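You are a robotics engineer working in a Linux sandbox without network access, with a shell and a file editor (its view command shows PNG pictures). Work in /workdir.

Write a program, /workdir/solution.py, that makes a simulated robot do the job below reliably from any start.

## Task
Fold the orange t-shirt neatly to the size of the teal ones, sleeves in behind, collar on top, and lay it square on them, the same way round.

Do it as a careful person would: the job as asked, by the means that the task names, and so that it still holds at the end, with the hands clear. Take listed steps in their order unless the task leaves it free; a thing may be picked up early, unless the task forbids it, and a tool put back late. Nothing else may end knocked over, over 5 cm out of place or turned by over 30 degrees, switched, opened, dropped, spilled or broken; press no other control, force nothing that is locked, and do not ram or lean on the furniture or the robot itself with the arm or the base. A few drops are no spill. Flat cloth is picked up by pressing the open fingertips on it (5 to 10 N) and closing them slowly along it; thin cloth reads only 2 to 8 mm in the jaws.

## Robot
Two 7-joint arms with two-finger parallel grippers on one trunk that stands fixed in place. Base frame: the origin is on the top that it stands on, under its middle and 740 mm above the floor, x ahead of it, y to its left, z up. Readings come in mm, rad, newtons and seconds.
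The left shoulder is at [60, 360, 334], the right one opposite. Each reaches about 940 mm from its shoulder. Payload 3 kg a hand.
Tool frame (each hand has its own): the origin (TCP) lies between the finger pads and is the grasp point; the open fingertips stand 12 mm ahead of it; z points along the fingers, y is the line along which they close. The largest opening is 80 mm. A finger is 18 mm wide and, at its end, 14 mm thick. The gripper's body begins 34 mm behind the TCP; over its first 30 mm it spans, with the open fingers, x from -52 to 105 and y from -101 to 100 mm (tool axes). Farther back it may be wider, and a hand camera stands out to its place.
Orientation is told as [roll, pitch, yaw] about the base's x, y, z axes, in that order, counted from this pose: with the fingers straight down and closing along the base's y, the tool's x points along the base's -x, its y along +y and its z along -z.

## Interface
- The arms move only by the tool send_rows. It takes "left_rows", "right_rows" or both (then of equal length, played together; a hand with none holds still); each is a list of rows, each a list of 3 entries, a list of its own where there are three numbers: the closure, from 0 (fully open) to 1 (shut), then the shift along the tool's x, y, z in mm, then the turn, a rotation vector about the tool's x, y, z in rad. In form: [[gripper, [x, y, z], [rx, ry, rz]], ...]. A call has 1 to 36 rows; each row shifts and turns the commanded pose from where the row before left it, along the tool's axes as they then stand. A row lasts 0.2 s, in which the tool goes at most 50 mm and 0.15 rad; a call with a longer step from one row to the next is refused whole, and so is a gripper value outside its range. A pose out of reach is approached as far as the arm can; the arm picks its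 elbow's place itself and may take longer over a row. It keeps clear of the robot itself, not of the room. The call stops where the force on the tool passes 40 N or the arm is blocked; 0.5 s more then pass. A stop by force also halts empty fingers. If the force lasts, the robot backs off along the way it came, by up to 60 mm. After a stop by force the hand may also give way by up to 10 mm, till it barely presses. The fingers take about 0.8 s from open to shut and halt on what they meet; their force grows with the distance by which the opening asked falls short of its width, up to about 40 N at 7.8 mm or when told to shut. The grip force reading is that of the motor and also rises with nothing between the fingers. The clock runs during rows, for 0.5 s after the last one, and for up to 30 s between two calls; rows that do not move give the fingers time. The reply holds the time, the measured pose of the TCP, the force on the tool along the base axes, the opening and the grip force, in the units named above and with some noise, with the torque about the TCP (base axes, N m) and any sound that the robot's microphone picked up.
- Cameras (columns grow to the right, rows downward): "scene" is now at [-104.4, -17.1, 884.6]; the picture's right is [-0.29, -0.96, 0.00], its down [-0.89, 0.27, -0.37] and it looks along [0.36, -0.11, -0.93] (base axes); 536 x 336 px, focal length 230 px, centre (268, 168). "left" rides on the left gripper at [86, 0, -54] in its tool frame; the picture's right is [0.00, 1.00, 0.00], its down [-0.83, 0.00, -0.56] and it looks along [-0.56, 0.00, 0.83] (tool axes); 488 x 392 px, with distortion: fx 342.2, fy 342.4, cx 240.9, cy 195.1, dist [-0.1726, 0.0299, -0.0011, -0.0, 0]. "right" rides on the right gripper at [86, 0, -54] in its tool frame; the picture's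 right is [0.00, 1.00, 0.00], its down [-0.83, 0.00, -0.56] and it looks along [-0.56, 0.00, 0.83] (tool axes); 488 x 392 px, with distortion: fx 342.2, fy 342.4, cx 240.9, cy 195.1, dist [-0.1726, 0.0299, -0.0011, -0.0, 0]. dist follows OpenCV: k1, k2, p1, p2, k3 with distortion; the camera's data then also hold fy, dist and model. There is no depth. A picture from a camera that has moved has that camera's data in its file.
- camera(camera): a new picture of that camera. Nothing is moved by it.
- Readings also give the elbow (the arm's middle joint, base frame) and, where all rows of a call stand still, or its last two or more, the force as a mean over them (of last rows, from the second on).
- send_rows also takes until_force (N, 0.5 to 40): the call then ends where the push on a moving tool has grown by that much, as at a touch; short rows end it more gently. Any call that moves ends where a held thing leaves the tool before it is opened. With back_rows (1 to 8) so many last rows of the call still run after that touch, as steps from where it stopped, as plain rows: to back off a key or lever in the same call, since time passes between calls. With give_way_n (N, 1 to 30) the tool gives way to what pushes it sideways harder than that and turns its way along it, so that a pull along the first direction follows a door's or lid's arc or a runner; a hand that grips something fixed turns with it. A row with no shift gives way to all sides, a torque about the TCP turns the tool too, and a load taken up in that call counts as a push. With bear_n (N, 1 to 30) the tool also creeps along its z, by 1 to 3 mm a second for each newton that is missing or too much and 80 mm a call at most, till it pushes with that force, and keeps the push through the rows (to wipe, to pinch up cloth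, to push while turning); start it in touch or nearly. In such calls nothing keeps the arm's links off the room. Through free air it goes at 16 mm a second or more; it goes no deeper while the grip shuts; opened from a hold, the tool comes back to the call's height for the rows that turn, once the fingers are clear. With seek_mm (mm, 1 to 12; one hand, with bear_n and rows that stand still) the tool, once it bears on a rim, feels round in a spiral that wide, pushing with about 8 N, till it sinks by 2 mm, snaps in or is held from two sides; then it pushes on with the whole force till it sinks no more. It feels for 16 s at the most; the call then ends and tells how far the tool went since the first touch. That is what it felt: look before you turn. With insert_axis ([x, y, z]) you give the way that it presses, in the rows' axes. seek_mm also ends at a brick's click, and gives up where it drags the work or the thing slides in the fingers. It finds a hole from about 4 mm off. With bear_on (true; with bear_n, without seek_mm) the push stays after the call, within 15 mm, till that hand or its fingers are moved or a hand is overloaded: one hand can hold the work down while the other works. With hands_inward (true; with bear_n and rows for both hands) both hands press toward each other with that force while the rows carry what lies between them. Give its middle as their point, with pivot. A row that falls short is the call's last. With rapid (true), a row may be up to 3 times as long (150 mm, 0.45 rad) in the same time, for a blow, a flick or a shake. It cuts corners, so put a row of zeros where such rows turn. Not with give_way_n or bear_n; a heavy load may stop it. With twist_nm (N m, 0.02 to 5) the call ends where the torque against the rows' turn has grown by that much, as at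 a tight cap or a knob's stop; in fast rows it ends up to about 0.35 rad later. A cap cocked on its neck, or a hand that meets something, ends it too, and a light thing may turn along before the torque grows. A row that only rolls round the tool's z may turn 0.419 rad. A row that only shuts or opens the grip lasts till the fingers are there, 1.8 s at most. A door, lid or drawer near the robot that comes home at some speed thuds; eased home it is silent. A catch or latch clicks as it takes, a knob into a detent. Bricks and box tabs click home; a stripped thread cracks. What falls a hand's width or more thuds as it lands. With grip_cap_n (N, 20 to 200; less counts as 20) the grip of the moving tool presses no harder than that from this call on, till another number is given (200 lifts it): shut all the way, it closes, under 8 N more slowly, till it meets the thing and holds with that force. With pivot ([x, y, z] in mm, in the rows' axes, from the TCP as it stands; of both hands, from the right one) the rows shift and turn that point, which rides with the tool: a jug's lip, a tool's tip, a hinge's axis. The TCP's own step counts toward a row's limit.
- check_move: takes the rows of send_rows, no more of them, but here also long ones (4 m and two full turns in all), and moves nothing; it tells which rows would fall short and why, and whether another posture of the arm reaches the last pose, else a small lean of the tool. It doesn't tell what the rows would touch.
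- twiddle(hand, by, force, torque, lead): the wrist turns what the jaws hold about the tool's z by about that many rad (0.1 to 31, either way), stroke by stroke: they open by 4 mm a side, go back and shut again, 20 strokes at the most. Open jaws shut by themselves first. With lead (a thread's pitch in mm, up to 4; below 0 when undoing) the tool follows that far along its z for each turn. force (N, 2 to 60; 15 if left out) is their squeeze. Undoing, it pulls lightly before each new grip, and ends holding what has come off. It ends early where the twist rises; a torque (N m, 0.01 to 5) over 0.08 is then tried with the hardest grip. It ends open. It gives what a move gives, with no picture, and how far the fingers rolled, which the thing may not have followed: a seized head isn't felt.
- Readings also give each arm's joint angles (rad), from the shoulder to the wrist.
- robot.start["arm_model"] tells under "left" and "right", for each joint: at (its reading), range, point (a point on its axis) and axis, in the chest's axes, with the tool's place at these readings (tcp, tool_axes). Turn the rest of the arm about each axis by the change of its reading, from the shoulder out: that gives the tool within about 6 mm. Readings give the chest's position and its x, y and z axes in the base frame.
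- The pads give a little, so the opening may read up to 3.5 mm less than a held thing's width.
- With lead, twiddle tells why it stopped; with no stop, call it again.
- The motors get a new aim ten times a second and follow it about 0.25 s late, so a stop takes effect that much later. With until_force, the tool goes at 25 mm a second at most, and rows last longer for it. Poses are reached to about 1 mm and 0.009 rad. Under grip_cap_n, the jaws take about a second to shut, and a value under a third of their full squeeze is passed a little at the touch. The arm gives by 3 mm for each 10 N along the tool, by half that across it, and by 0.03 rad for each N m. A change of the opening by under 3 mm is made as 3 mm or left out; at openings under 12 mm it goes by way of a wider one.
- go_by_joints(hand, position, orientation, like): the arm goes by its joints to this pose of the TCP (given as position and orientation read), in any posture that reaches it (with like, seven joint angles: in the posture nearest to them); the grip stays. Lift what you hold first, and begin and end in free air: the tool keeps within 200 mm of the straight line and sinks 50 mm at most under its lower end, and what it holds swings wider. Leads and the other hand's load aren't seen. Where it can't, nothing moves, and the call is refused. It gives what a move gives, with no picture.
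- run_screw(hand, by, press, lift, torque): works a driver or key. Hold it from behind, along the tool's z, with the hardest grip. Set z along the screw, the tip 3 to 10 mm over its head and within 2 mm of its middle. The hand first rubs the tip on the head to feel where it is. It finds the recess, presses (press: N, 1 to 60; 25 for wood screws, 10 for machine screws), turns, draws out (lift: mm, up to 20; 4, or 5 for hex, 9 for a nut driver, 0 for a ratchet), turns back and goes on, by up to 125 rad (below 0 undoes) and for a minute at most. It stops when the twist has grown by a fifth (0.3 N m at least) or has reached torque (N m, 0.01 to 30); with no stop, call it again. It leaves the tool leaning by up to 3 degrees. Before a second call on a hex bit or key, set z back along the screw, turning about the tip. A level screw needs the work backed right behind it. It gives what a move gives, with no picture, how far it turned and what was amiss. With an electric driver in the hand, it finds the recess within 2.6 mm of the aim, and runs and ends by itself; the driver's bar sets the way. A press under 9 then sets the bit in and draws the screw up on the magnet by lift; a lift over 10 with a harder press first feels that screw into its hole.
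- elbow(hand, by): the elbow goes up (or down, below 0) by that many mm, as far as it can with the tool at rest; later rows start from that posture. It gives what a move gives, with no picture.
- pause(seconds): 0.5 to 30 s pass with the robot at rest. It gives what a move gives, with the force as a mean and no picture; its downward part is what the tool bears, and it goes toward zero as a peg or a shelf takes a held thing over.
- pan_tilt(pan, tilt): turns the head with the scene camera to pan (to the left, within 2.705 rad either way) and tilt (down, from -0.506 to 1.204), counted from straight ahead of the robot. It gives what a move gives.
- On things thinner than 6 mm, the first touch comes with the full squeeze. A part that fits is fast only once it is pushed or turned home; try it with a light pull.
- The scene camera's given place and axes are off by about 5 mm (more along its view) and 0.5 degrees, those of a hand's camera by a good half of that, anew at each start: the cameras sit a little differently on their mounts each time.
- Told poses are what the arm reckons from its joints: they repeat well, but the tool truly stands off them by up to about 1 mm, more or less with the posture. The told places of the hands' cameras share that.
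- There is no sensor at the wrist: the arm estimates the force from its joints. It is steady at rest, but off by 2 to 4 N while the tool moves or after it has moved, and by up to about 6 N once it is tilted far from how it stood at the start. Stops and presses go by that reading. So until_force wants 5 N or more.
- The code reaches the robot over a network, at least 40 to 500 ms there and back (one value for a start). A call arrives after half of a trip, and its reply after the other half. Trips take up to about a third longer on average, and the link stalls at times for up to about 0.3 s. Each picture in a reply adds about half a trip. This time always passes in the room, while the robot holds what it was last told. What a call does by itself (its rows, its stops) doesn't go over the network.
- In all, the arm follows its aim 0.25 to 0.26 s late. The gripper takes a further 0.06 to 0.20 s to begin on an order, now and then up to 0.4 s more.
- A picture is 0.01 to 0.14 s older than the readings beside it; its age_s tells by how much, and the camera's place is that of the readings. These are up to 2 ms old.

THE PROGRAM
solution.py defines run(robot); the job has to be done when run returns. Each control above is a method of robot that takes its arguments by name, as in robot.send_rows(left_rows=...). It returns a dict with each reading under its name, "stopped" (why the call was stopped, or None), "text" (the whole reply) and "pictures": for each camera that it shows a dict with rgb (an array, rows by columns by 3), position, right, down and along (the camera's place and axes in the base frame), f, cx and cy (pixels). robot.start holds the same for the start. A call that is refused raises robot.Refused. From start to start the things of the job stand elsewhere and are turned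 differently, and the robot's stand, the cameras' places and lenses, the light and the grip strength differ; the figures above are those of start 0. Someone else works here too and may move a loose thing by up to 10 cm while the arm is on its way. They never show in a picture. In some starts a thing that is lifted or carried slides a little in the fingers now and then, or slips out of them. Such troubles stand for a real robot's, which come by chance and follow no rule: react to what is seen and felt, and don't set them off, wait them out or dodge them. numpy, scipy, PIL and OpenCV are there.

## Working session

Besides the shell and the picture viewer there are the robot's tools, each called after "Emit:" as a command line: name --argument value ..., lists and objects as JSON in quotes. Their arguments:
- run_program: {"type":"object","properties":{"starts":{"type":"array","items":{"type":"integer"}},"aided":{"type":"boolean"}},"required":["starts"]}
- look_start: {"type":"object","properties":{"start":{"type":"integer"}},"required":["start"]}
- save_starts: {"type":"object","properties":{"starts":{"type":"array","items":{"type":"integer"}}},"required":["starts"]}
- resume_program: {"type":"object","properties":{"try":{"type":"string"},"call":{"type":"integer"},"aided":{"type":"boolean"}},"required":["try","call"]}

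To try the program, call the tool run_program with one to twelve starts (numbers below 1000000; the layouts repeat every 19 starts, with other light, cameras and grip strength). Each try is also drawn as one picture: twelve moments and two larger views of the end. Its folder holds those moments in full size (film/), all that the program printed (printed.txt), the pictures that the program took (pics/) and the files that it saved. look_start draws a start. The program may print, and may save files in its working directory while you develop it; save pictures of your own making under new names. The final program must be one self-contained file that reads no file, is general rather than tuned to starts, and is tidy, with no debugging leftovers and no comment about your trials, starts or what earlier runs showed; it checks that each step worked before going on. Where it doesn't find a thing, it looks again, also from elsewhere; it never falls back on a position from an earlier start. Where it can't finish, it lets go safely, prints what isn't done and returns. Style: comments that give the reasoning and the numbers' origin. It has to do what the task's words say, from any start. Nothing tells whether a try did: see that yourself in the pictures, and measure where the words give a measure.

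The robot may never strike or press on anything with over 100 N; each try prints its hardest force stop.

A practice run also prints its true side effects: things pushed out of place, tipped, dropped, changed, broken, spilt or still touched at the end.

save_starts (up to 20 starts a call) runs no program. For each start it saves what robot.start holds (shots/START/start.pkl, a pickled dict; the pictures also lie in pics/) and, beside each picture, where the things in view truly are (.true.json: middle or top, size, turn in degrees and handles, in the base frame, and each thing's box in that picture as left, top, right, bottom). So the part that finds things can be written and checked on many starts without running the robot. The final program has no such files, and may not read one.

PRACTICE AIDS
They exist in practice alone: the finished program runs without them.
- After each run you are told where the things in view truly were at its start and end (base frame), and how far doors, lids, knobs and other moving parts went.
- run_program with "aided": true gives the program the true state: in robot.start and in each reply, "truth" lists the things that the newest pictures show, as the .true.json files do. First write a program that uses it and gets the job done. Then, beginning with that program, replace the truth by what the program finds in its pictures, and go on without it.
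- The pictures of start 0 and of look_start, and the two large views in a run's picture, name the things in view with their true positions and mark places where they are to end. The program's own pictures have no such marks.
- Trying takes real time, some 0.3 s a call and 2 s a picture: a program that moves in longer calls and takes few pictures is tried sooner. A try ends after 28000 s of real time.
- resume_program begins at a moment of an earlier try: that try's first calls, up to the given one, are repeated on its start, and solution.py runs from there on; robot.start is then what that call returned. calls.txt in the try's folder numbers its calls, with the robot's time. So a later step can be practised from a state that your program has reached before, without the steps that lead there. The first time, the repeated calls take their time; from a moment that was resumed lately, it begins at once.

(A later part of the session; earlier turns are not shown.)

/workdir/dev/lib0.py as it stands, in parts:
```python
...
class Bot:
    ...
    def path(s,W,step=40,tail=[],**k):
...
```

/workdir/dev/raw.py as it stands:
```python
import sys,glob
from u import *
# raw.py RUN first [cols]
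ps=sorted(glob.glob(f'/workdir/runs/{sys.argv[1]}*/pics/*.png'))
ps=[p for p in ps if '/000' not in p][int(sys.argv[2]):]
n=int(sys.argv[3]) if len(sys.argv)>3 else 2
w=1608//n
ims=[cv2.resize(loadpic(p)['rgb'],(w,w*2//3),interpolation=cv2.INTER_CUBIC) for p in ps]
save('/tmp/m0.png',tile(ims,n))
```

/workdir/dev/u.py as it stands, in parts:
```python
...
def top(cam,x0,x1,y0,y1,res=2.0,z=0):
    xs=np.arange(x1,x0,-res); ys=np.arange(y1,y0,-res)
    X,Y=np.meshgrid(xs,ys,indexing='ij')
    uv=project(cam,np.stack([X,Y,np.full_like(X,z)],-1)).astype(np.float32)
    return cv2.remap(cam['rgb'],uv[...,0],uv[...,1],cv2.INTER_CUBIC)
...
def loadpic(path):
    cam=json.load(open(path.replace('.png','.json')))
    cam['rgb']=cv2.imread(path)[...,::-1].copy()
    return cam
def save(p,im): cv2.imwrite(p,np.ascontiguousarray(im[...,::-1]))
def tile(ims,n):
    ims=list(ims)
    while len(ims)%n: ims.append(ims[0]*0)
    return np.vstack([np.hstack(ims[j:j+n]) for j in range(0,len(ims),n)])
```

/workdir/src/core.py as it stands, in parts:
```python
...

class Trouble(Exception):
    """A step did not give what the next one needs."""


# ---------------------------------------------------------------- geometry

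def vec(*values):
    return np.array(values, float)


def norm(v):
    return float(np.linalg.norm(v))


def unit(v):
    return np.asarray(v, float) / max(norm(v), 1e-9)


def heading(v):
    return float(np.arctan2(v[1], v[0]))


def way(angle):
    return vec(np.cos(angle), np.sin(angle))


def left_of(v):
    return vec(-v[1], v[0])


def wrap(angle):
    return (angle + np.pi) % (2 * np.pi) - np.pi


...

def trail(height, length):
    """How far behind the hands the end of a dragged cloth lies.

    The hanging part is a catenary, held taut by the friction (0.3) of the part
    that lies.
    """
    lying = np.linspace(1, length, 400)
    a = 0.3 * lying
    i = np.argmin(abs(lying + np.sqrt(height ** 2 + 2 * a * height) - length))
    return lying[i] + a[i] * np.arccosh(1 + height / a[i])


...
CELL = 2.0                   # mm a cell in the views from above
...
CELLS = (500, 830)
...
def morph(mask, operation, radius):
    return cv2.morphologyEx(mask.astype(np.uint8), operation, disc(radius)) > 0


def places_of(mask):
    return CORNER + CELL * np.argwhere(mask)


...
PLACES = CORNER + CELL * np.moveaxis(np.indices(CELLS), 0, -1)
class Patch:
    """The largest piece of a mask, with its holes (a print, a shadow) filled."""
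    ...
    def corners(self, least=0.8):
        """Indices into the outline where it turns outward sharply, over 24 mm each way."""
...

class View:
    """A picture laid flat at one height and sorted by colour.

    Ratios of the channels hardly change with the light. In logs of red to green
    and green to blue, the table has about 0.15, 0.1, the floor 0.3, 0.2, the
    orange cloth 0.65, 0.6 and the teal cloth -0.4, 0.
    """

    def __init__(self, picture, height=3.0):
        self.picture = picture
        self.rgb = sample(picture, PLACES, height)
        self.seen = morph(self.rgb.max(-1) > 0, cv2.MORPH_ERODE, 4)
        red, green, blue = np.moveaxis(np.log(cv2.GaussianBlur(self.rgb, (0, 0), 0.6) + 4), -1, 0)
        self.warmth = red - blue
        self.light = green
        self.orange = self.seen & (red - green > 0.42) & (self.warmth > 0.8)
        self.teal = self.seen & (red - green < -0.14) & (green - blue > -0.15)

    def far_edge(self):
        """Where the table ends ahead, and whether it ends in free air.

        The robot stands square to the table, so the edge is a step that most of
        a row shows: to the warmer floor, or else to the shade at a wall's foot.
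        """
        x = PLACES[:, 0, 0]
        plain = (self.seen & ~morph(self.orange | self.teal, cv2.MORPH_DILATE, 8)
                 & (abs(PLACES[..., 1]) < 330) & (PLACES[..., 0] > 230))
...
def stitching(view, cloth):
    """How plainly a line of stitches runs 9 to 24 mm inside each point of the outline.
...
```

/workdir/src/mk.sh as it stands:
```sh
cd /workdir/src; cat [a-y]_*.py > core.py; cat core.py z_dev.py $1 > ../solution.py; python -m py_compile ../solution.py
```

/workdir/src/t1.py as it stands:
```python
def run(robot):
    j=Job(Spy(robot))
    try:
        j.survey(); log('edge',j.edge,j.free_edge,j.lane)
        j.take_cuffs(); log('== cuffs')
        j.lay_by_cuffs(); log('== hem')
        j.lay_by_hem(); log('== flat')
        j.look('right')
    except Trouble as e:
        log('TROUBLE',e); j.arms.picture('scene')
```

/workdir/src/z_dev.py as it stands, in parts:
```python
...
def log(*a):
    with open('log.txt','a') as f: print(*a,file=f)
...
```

Emit:
resume_program --try "036_start13" --call 66 --aided true

```text
start 13: the program ran to its end; ended at 203 s after 15 calls; force stops 0; side effects: none; picture: runs/048_start13/film.png
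truly, at the start (base frame, mm): orange t-shirt middle [288.0, 42.0, 22.0], its own corners (two of the hem, then the upper outer ends) [[326.0, 82.0, 3.0], [286.0, 35.0, 2.0], [234.0, 87.0, 1.0], [371.0, -49.0, 2.0]], the middle of its top edge [258.0, -8.0, 2.0], 22% lying open; folded teal t-shirt middle [300.0, 484.0, 31.0], turned 68.0 degrees; folded teal t-shirt middle [290.0, 480.0, 10.0], turned 66.0 degrees
truly, at the end (base frame, mm): orange t-shirt middle [302.0, 456.0, 47.0], its own corners (two of the hem, then the upper outer ends) [[377.0, 549.0, 51.0], [331.0, 355.0, 7.0], [368.0, 320.0, 1.0], [373.0, 504.0, 49.0]], the middle of its top edge [339.0, 407.0, 45.0], 33% lying open; folded teal t-shirt middle [300.0, 484.0, 31.0], turned 68.0 degrees; folded teal t-shirt middle [290.0, 480.0, 10.0], turned 66.0 degrees
```

```bash
cd /workdir/dev; cat ../runs/048*/log.txt | cut -c1-200; python raw.py 048 1 3
```

```text
jump t=179.5 r=4 r [601 100 230] F1 g43.9 u178 q[ 0.4  0.7  0.2  1.3  0.3  1.3 -2. ] 
jump t=182.1 r=7 l [335 114 120] F-1 g44.4 u-21 q[ 0.8 -0.  -0.1  2.7  0.4  0.6  0.3] 
send t=183.5 r=12 l [335 116  20] F-0 g56.5 u57 q[ 0.7  0.3 -0.   2.7  0.7  0.4  0.1] 
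send t=184.9 r=24 l [335 115   7] F8 g56.8 u69 q[0.7 0.3 0.  2.6 0.7 0.4 0. ] 
send t=187.2 r=47 l [337  93   8] F11 g7.7 u71 q[0.7 0.4 0.  2.6 0.7 0.4 0.1] 
send t=192.4 r=102 l [269 401 264] F-2 g7.4 u-254 q[ 0.2 -0.9 -0.4  2.9 -0.2  1.4 -0.4] 
pic scene [[311, 392, 268], [331, 357, 22], [368, 320, 1], [323, 409, 233]] [347.0, 394.0, 143.0] 0.13 288.0
pic right [[311, 392, 268], [331, 357, 22], [368, 320, 1], [323, 409, 233]] [347.0, 394.0, 143.0] 0.14 288.0
send t=195.2 r=130 l [303 484 150] F-1 g7.4 u-132 q[ 0.2 -0.4 -0.7  2.9 -0.4  1.  -0.6] 
pic right [[344, 476, 152], [331, 354, 8], [368, 320, 2], [348, 479, 108]] [338.0, 397.0, 56.0] 0.25 173.0
send t=197.8 r=159 l [331 553  56] F1 g7.4 u51 q[ 0.2  0.2 -0.7  2.7  0.1  0.6 -1. ] 
pic right [[372, 543, 59], [331, 355, 7], [368, 320, 1], [372, 505, 49]] [339.0, 408.0, 45.0] 0.32 85.0
send t=200.5 r=181 l [344 587 160] F-1 g50.2 u-53 q[ 0.2 -0.1 -0.8  2.6 -0.3  1.  -0.8] 
jump t=202.9 r=184 l [420 480 400] F-2 g50.2 u-35 q[-0.3 -0.1  0.1  2.  -0.2  2.  -0.2] 
pic left [[377, 549, 51], [331, 355, 7], [368, 320, 1], [373, 504, 49]] [339.0, 407.0, 45.0] 0.33 89.0
```

View /tmp/m0.png

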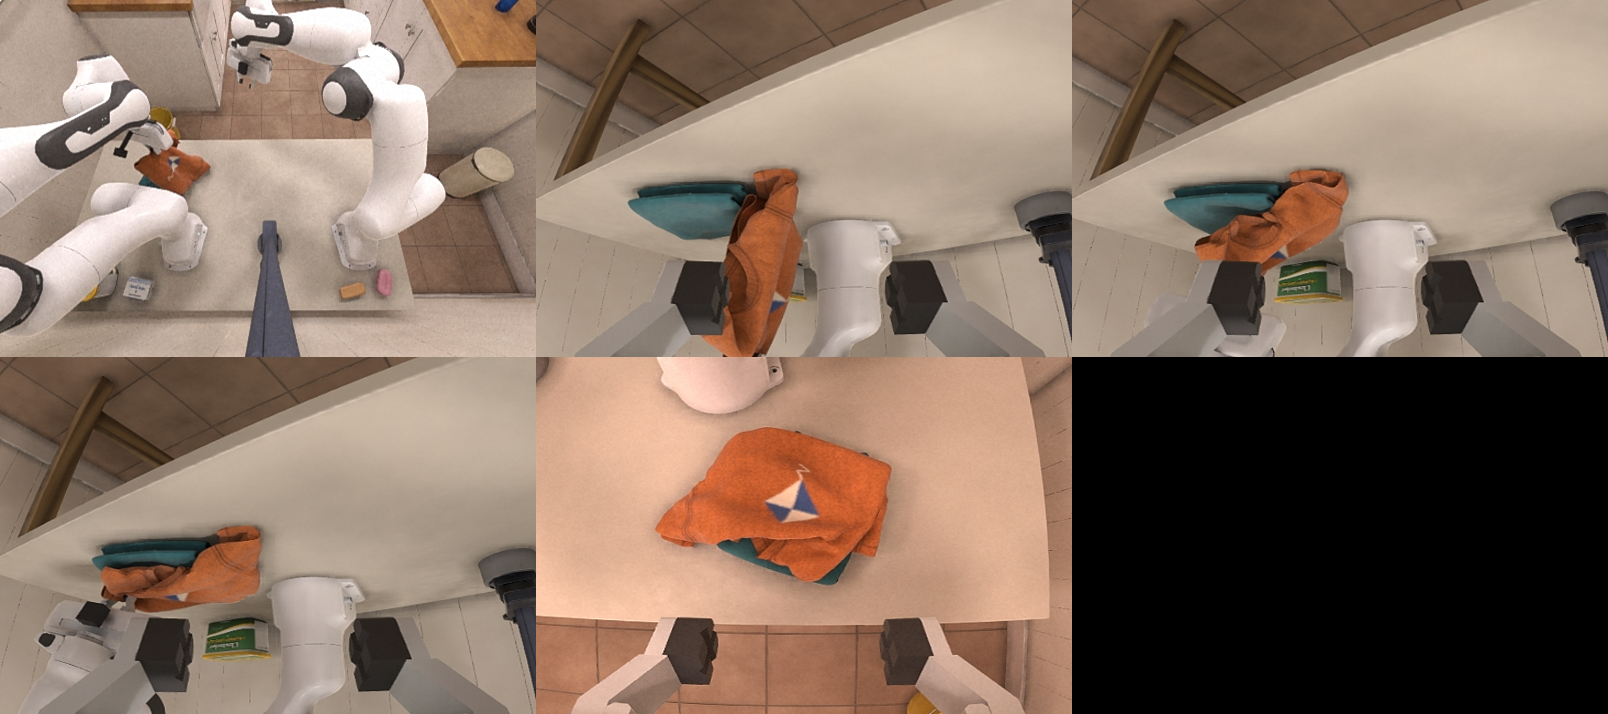

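```bash
cd /workdir/dev; cat > w1.py <<'E'
import sys,glob; sys.path.insert(0,'../src')
import u
from core import *
def show(view,extra=None,box=(120,520,-330,230),res=1.0):
    im=u.top(view.picture,*box,res,3)
    px=lambda p:(int((box[3]-p[1])/res),int((box[1]-p[0])/res))
    return im,px
ims=[]
for s in (0,1,6,10,14,16):
    d=f'/workdir/runs/044_start{s}'
    for p in sorted(glob.glob(f'{d}/pics/*left.png')):
        c=u.loadpic(p)
        if '/000' in p or c['position'][2]<330: continue
        v=View(c); cl=Patch(v.orange&(PLACES[...,0]<520)); st=stitching(v,cl)
        im,px=show(v,box=(180,460,-120,220),res=.62)
        for q,t in zip(cl.outline,st):
            cv2.circle(im,px(q),1,(0,255,0) if t>.06 else (255,255,0) if t>.045 else (0,0,255),-1)
        for i in cl.corners(.6): cv2.circle(im,px(cl.outline[i]),5,(255,0,255),1)
        r,g,b=np.moveaxis(np.log(v.rgb+4),-1,0)
        inner=morph(cl.mask,cv2.MORPH_ERODE,2)
        blue=inner&(b>r); white=inner&(r-g<.3)&~blue&(g>np.median(g[cl.mask])+.3)
        print(s,blue.sum(),white.sum(),places_of(blue).mean(0),places_of(white).mean(0))
        for q in places_of(white): cv2.circle(im,px(q),1,(255,0,0),-1)
        for q in places_of(blue): cv2.circle(im,px(q),1,(0,255,255),-1)
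        ims.append(im)
u.save('/tmp/m0.png',u.tile(ims,3))
E
python w1.py
```

```text
0 219 387 [ 324.81278539 -136.60273973] [ 332.35658915 -133.9379845 ]
1 306 417 [325.78431373 -71.51633987] [326.24460432 -66.46522782]
6 0 9 [nan nan] [340.88888889 -55.55555556]
10 266 422 [312.30827068 -74.96240602] [312.04739336 -71.96682464]
14 285 385 [298.30175439 -73.38245614] [298.09350649 -70.40519481]
16 316 436 [323.8164557  -66.03164557] [325.83027523 -62.25688073]/workdir/dev/w1.py:22: RuntimeWarning: Mean of empty slice.
  print(s,blue.sum(),white.sum(),places_of(blue).mean(0),places_of(white).mean(0))
numpy/_core/_methods.py:136: RuntimeWarning: invalid value encountered in divide
  ret = um.true_divide(
```

View /tmp/m0.png

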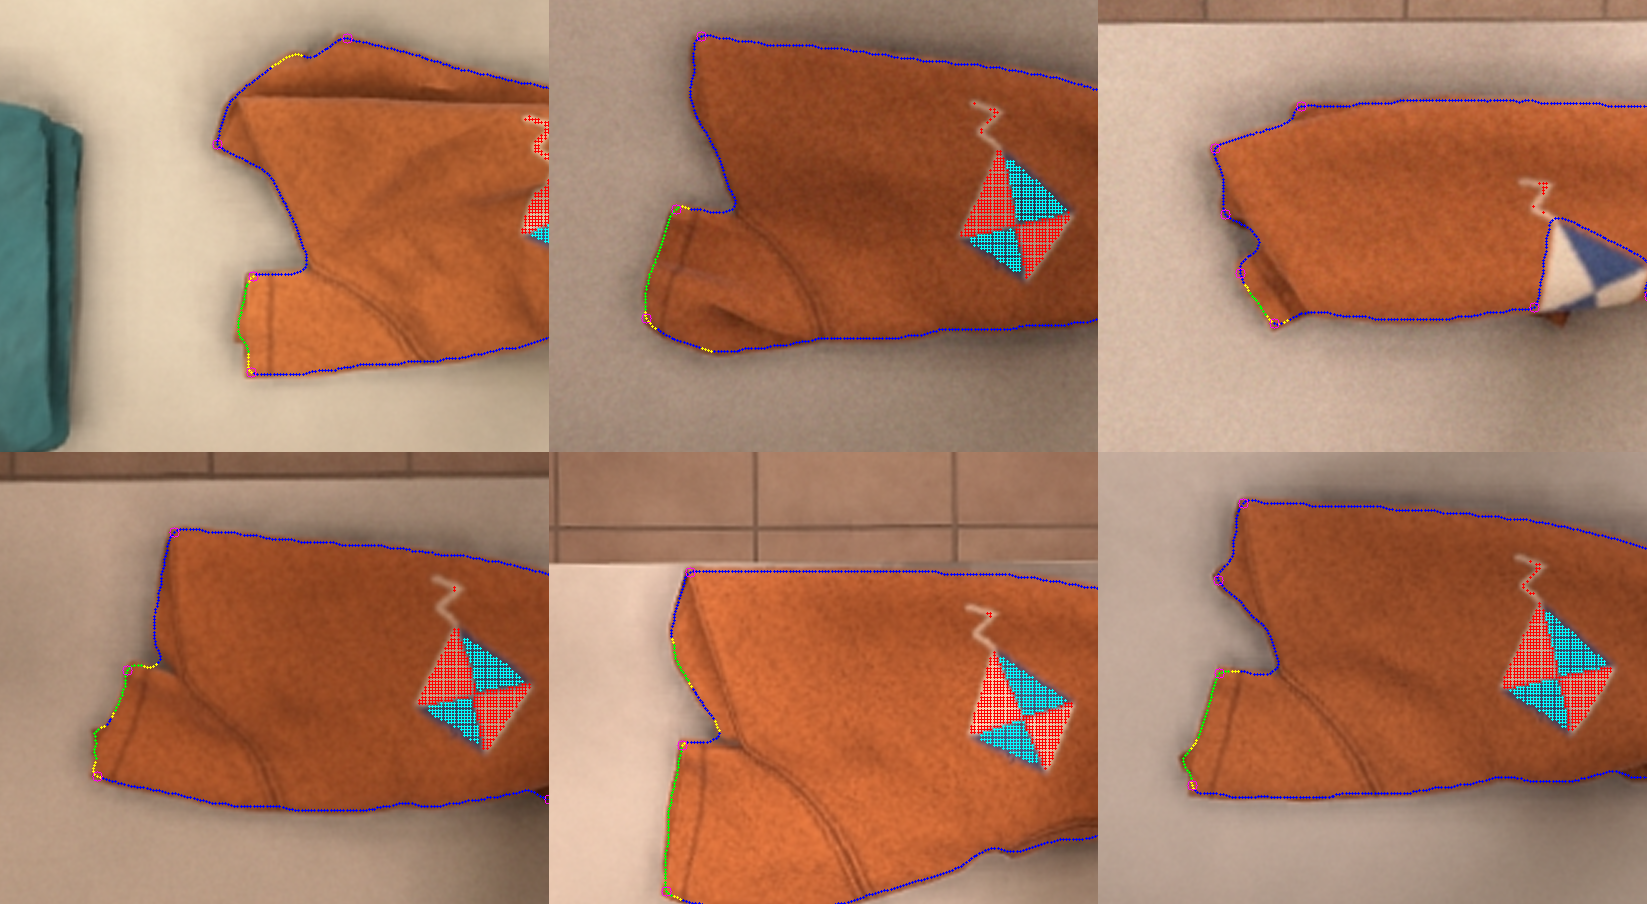

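```bash
cd /workdir/dev; cat ../src/t2.py; cat ../runs/042_start1/log.txt | cut -c1-150; cat > w2.py <<'E'
import sys,glob; sys.path.insert(0,'../src')
import u
from core import *
T={0:(290,264,88),1:(289,472,93),2:(292,431,91),3:(282,493,60),4:(170,-167,-99),5:(340,310,98),6:(290,408,101),7:(135,570,62),8:(276,472,82),9:(312,253,89),10:(274,495,87),11:(306,483,102),12:(200,165,70),13:(300,484,68),14:(81,586,71),15:(167,544,82),16:(281,409,108),17:(242,575,89),18:(286,403,92)}
ims=[]
for s in range(19):
    ds=glob.glob(f'/workdir/runs/04[23]_start{s}')
    if not ds: continue
    best=None
    for p in sorted(glob.glob(f'{ds[0]}/pics/*.png')):
        c=u.loadpic(p)
        if '/000' in p or 'scene' in p: continue
        dist=norm(vec(*c['position'][:2])-T[s][:2])
        if best is None or dist<best[0]: best=(dist,c)
    c=best[1]; x,y,a=T[s]; box=(x-190,x+190,y-190,y+190)
    im=u.top(c,*box,1.2,40); px=lambda p:(int((box[3]-p[1])/1.2),int((box[1]-p[0])/1.2))
    d=way(np.radians(a)); l=left_of(d)
    cv2.polylines(im,[np.array([px(vec(x,y)+i*94.5*d+j*114.5*l) for i,j in((1,1),(1,-1),(-1,-1),(-1,1))])],True,(255,0,0),1)
    cv2.putText(im,'%d %d'%(s,best[0]),(3,14),0,.5,(0,0,255),1); ims.append(im)
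u.save('/tmp/m0.png',u.tile(ims,5))
E
python w2.py
```

```text
def run(robot):
    j=Job(Spy(robot)); a=j.arms
    view=j.survey(); log('edge',j.edge,j.free_edge,j.lane)
    cloth=Patch(view.orange&(PLACES[...,0]>-60)&(PLACES[...,0]<j.edge))
    j.look('right',max(cloth.middle[0]+105,300),cloth.middle[1],380)
    a.park('right')
    for p,R in (((430,420,400),tool_axes(pitch=.7)),((330,640,380),tool_axes(pitch=.7,yaw=.6))):
        a.jump('left',p,R); a.picture('left')
pan_ t=1.4 r=1 
jump t=3.6 r=4 l [440 481 320] F1 g79.9 u-143 q[-0.3 -0.5 -0.   2.5 -0.   1.1 -0.8] 
jump t=5.7 r=6 r [400   0 440] F-1 g79.9 u17 q[0.5 0.1 0.2 1.6 0.3 1.9 0.7] 
pic right [[281, 49, 3], [220, 40, 2], [216, 114, 1], [228, -79, 2]] [171.0, 27.0, 2.0] 0.22 65.0
pic scene [[281, 49, 3], [220, 40, 2], [216, 114, 1], [228, -79, 2]] [171.0, 27.0, 2.0] 0.22 65.0
edge 493.0 True 0.0
jump t=8.1 r=11 r [333  41 380] F0 g79.9 u-1 q[0.6 0.  0.2 1.9 0.4 1.7 0.7] 
pic right [[281, 49, 3], [220, 40, 2], [216, 114, 1], [228, -79, 2]] [171.0, 27.0, 2.0] 0.22 65.0
jump t=11.6 r=16 r [ 440 -481  320] F-1 g79.9 u-143 q[-0.3 -0.5 -0.   2.5 -0.   1.1 -0.8] 
jump t=13.8 r=18 l [430 420 400] F3 g79.9 u-37 q[-0.2 -0.1  0.1  2.  -0.1  2.  -0.1] 
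pic left [[281, 49, 3], [220, 40, 2], [216, 114, 1], [228, -79, 2]] [171.0, 27.0, 2.0] 0.22 65.0
jump t=16.2 r=21 l [330 640 380] F2 g79.9 u-20 q[-0.5 -0.  -0.2  1.9 -0.1  1.9 -0.1] 
pic left [[281, 49, 3], [220, 40, 2], [216, 114, 1], [228, -79, 2]] [171.0, 27.0, 2.0] 0.22 65.0
```

View /tmp/m0.png

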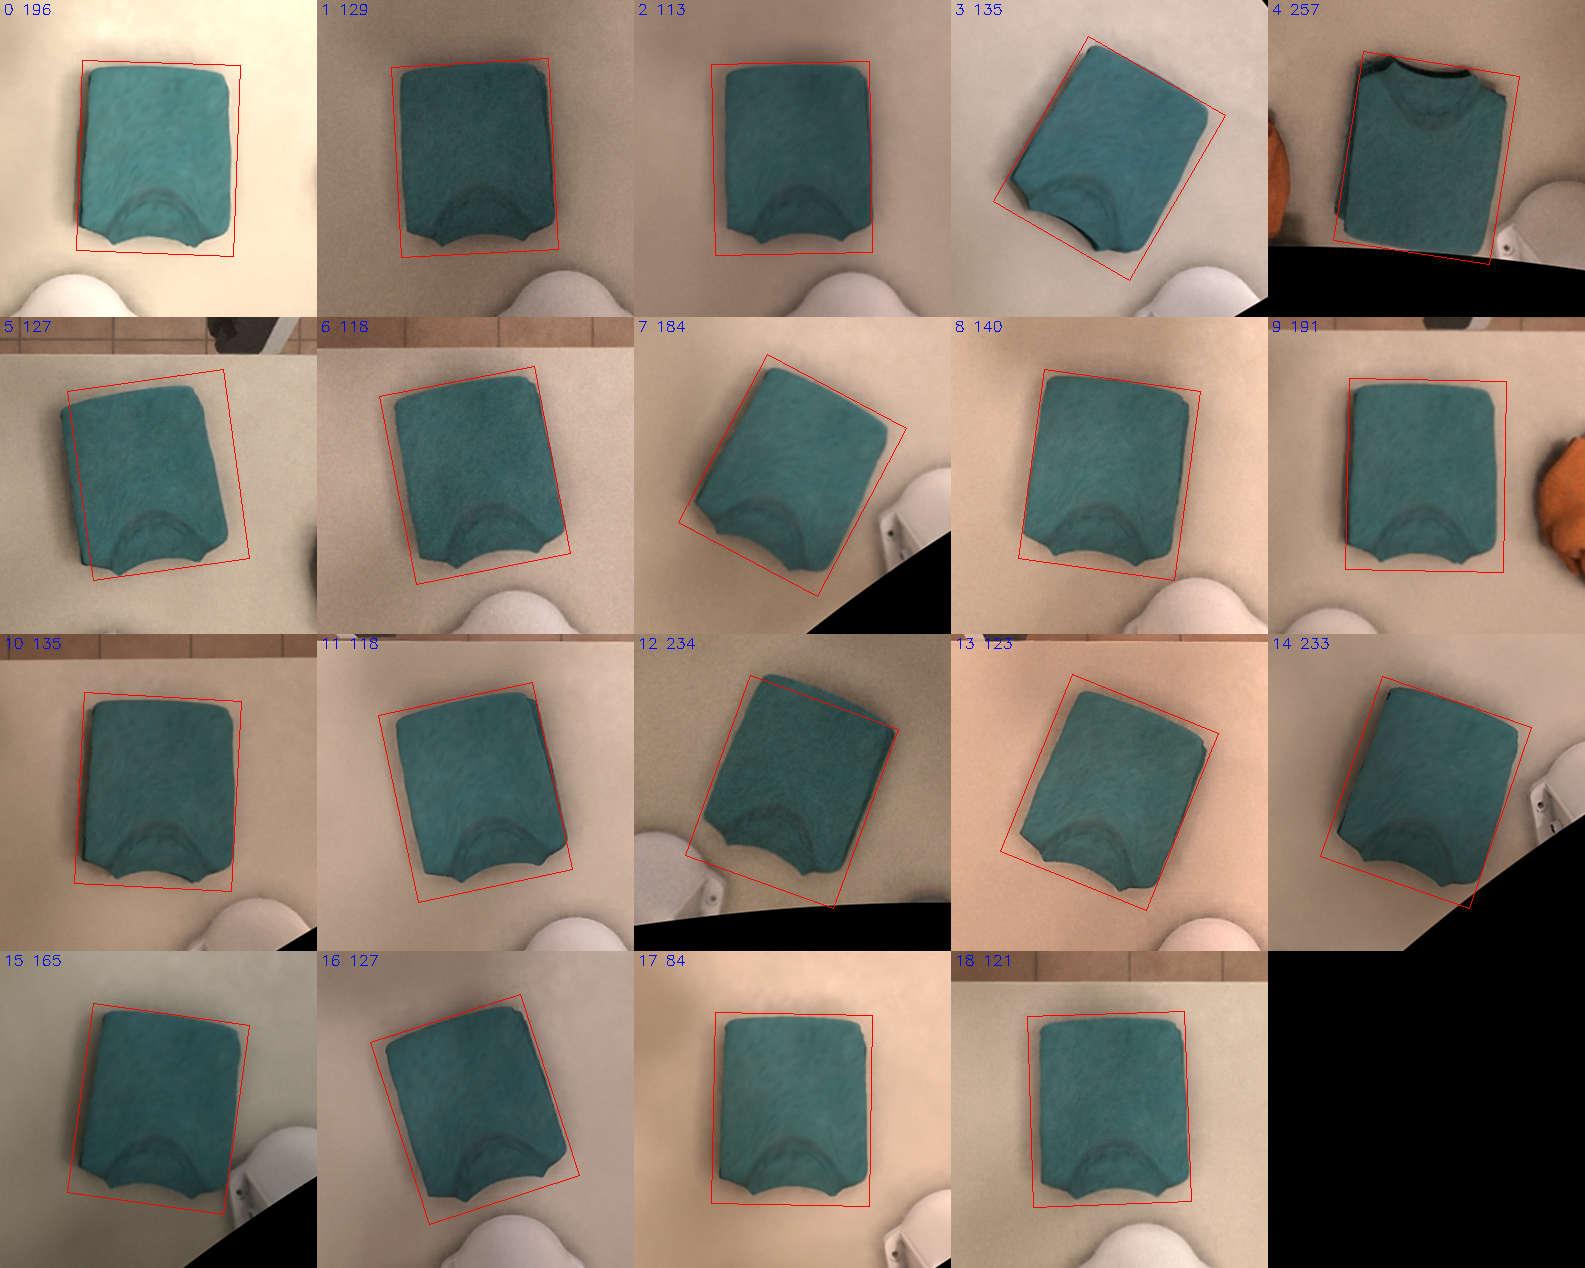

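```bash
cd /workdir/src; cp -r /workdir/src /workdir/src_old1; python - <<'E'
s=open('a_base.py').read()
s=s.replace('''class Trouble(Exception):
    """A step did not give what the next one needs."""
''','''class Trouble(Exception):
    """A step did not give what the next one needs."""


class Missed(Trouble):
    """A pinch failed before anything was lifted, so the step can begin anew."""
''')
s=s.replace('''def trail(height''','''def nearest_x(y):
    """The least x for a low hand at this y, leaning by 0.6 rad.

    The wrist, then 124 mm beyond the fingertips, has to stay 290 mm from the
    shoulder; nearer than 115 mm the gripper's body would meet the head's mast.
    """
    return max(115.0, 60 + np.sqrt(max(290 ** 2 - (360 - abs(y)) ** 2, 0)) - 124)


def trail(height''')
open('a_base.py','w').write(s)

s=open('b_see.py').read()
s=s.replace('''class View:''','''class Box:
    """The rectangle round a folded shirt; `top` points to its collar end.

    It is set by the way that most of the outline runs. Without a guess for
    `top`, that is the short side with the notch and the sloping shoulders.
    """

    def __init__(self, patch, guess=None):
        along = np.roll(patch.outline, -5, 0) - np.roll(patch.outline, 5, 0)
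        runs = np.exp(4j * np.arctan2(along[:, 1], along[:, 0]))
        mean = runs.mean()
        for _ in range(3):
            mean = runs[abs(np.angle(runs / mean)) < 1.0].mean()
        sides = [way(np.angle(mean) / 4 + k * np.pi / 2) for k in range(4)]

        def notched(top):
            reach = patch.points @ top
            return np.ptp(reach) - np.count_nonzero(reach > reach.max() - 20) / 10

        self.top = max(sides, key=notched if guess is None else lambda top: top @ guess)
        self.side = -left_of(self.top)
        ends = np.percentile(patch.points @ self.top, [0.2, 99.8])
        flanks = np.percentile(patch.points @ self.side, [0.5, 99.5])
        self.length, self.width = np.ptp(ends) + CELL, np.ptp(flanks) + CELL
        self.middle = ends.mean() * self.top + flanks.mean() * self.side
        self.fill = patch.area / (self.length * self.width)

    def corners(self):
        return np.array([self.middle + i * self.length / 2 * self.top + j * self.width / 2 * self.side
                         for i, j in ((1, 1), (1, -1), (-1, -1), (-1, 1))])

    def outside(self, place):
        """How far a place lies outside the rectangle (below 0: inside)."""
        offset = np.asarray(place) - self.middle
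        return np.maximum(abs(offset @ self.top) - self.length / 2, abs(offset @ self.side) - self.width / 2)


class View:''')
s=s.replace('''        self.teal = self.seen & (red - green < -0.14) & (green - blue > -0.15)
''','''        self.teal = self.seen & (red - green < -0.14) & (green - blue > -0.15)
        self.blue = self.seen & (self.warmth < -0.15) & (green - blue < -0.15)

    def kite(self, cloth):
        """Where the blue of the print shows; it is on the chest, so this tells the front."""
        hull = np.zeros(CELLS, np.uint8)
        cv2.fillConvexPoly(hull, cv2.convexHull(np.argwhere(cloth.mask)[:, ::-1].astype(np.int32)), 1)
        blue = places_of(morph(self.blue & (hull > 0), cv2.MORPH_OPEN, 2))
        return blue.mean(0) if len(blue) > 25 else None
''')
s+='''
def free_cuff(view, cloth, held):
    """The ends of a cuff that lies free at the far end of a wedge, the upper one first.

    A cuff is a straight, stitched stretch between two corners, 100 mm long if
    all of it shows. The sleeve lies on the collar's side of the wedge.
    """
    stitched, corners, count = stitching(view, cloth), cloth.corners(0.6), len(cloth.outline)
    best, found = 0.045, None
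    for first in corners:
        for last in corners:
            stretch = np.arange(first, first + (last - first) % count + 1) % count
            ends = cloth.outline[[first, last]]
            chord, out = ends[1] - ends[0], ends.mean(0) - held
            if not (50 < norm(chord) < 115 and len(stretch) < 70 and norm(out) > 370):
                continue
            bulge = abs((cloth.outline[stretch] - ends[0]) @ left_of(unit(chord))).max()
            score = stitched[stretch].mean() + norm(chord) / 1e4
            if bulge < 11 and unit(chord) @ left_of(unit(out)) > 0.6 and score > best:
                best, found = score, ends
    if found is None:
        return None
    body = cloth.points[np.linalg.norm(cloth.points - held, axis=1) > 280].mean(0)
    aside = (found - held) @ left_of(unit(body - held))
    return found[np.argsort(-aside * np.sign(aside.sum()))]


def collar(cloth, near_y):
    """The middle between the collar's peaks on a flat shirt, its turn, and the misfit.

    The profile is the flat shirt's: peaks 52 mm from the middle, the neck 17 mm
    and the shoulder seams, 125 mm out, 40 mm below them.
    """
    far = np.where(cloth.mask, PLACES[..., 0], -999).max(0)
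    across = np.arange(-100.0, 101.0, CELL)
    profile = -np.interp(abs(across), [0, 20, 38, 51, 62, 125], [18, 16, 10, 0, 12, 40])
    fits = []
    for y in np.arange(near_y - 70, near_y + 71, CELL):
        seen = np.interp(y + across, PLACES[0, :, 1], far) - profile
        for slope in np.arange(-0.3, 0.31, 0.03):
            x = np.median(seen - slope * across)
            fits.append((np.minimum(abs(seen - slope * across - x), 25).mean(), x, y, slope))
    misfit, x, y, slope = min(fits)
    return vec(x, y), -np.arctan(slope), misfit
'''
open('b_see.py','w').write(s)
E
sh mk.sh t1.py; cd ../dev; cat > w3.py <<'E'
import sys,glob; sys.path.insert(0,'../src')
import u
from core import *
T={0:(290,264,88),1:(289,472,93),2:(292,431,91),3:(282,493,60),4:(170,-167,-99),5:(340,310,98),6:(290,408,101),7:(135,570,62),8:(276,472,82),9:(312,253,89),10:(274,495,87),11:(306,483,102),12:(200,165,70),13:(300,484,68),14:(81,586,71),15:(167,544,82),16:(281,409,108),17:(242,575,89),18:(286,403,92)}
for s in range(19):
    ds=glob.glob(f'/workdir/runs/04[23]_start{s}')
    best=None
    for p in sorted(glob.glob(f'{ds[0]}/pics/*.png')):
        c=u.loadpic(p)
        if '/000' in p or 'scene' in p: continue
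        dist=norm(vec(*c['position'][:2])-T[s][:2])
        if best is None or dist<best[0]: best=(dist,c)
    b=Box(Patch(View(best[1],32).teal))
    print(s,np.round(b.middle-T[s][:2]),round(np.degrees(wrap(heading(b.side)-np.radians(T[s][2]))),1),round(b.width),round(b.length),round(b.fill,2))
for s,held in ((0,(340,-367)),(1,(340,-300)),(6,(340,-300)),(10,(340,-300)),(14,(340,-300)),(16,(340,-300))):
    for p in sorted(glob.glob(f'/workdir/runs/044_start{s}/pics/*left.png')):
        c=u.loadpic(p)
        if '/000' in p or c['position'][2]<330: continue
        v=View(c); cl=Patch(v.orange&(PLACES[...,0]<520)); f=free_cuff(v,cl,vec(*held))
        print(s,None if f is None else (np.round(f).tolist(),round(norm(f[0]-held))),v.kite(cl))
for p in [sorted(glob.glob('../runs/037_start13/pics/*right.png'))[-1],'../runs/038_start13/pics/080_right.png',sorted(glob.glob('../runs/036_start13/pics/*right.png'))[-1],'../runs/044_start0/pics/040_right.png']:
    v=View(u.loadpic(p)); cl=Patch(v.orange&(PLACES[...,0]<510)); print(collar(cl,0),v.kite(cl))
E
python w3.py
```

```text
0 [3. 0.] -0.1 180 215 0.94
1 [6. 0.] 0.1 179 214 0.96
2 [ 6. -6.] 0.2 175 213 0.95
3 [ 8. -4.] 0.3 179 218 0.95
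4 [-1.  5.] 0.3 184 221 0.95
5 [-5. 18.] 1.9 178 214 0.95
6 [ 5. -4.] -0.3 178 215 0.96
7 [ 2. -3.] 0.5 176 212 0.95
8 [6. 4.] -0.3 179 215 0.96
9 [3. 2.] -0.8 177 212 0.95
10 [ 3. -4.] 0.8 178 214 0.95
11 [ 7. -5.] -0.3 177 212 0.96
12 [19. -5.] -2.7 178 212 0.96
13 [-1. -5.] -0.2 174 210 0.96
14 [ 3. -7.] 0.1 177 214 0.95
15 [ 5. -6.] 0.2 179 216 0.95
16 [ 6. -0.] -0.7 177 213 0.96
17 [ 5. -3.] 0.1 175 213 0.95
18 [ 2. -5.] -0.4 176 214 0.96
0 ([[229.0, 64.0], [289.0, 63.0]], 445) [ 324.14765101 -136.13422819]
1 ([[262.0, 159.0], [330.0, 141.0]], 466) [325.91631799 -71.64853556]
6 None [298.45637584 -92.26845638]
10 ([[259.0, 160.0], [324.0, 141.0]], 467) [312.28571429 -75.23469388]
14 ([[188.0, 147.0], [278.0, 137.0]], 472) [298.06511628 -73.58139535]
16 ([[253.0, 162.0], [323.0, 145.0]], 470) [324.13877551 -66.23673469]
(array([461.41818182, -16.        ]), np.float64(-0.05992815512120755), np.float64(1.2650680452660594)) [319.77310924 -16.94117647]
(array([461.63636364, -10.        ]), np.float64(2.7755575615628914e-16), np.float64(7.409671736404413)) None
(array([472.,  10.]), np.float64(2.7755575615628914e-16), np.float64(4.642987375660644)) [327.15702479  16.29752066]
(array([423.88, -60.  ]), np.float64(0.08975817418995072), np.float64(4.95932824051636)) [238.33497537 -27.93103448]
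```

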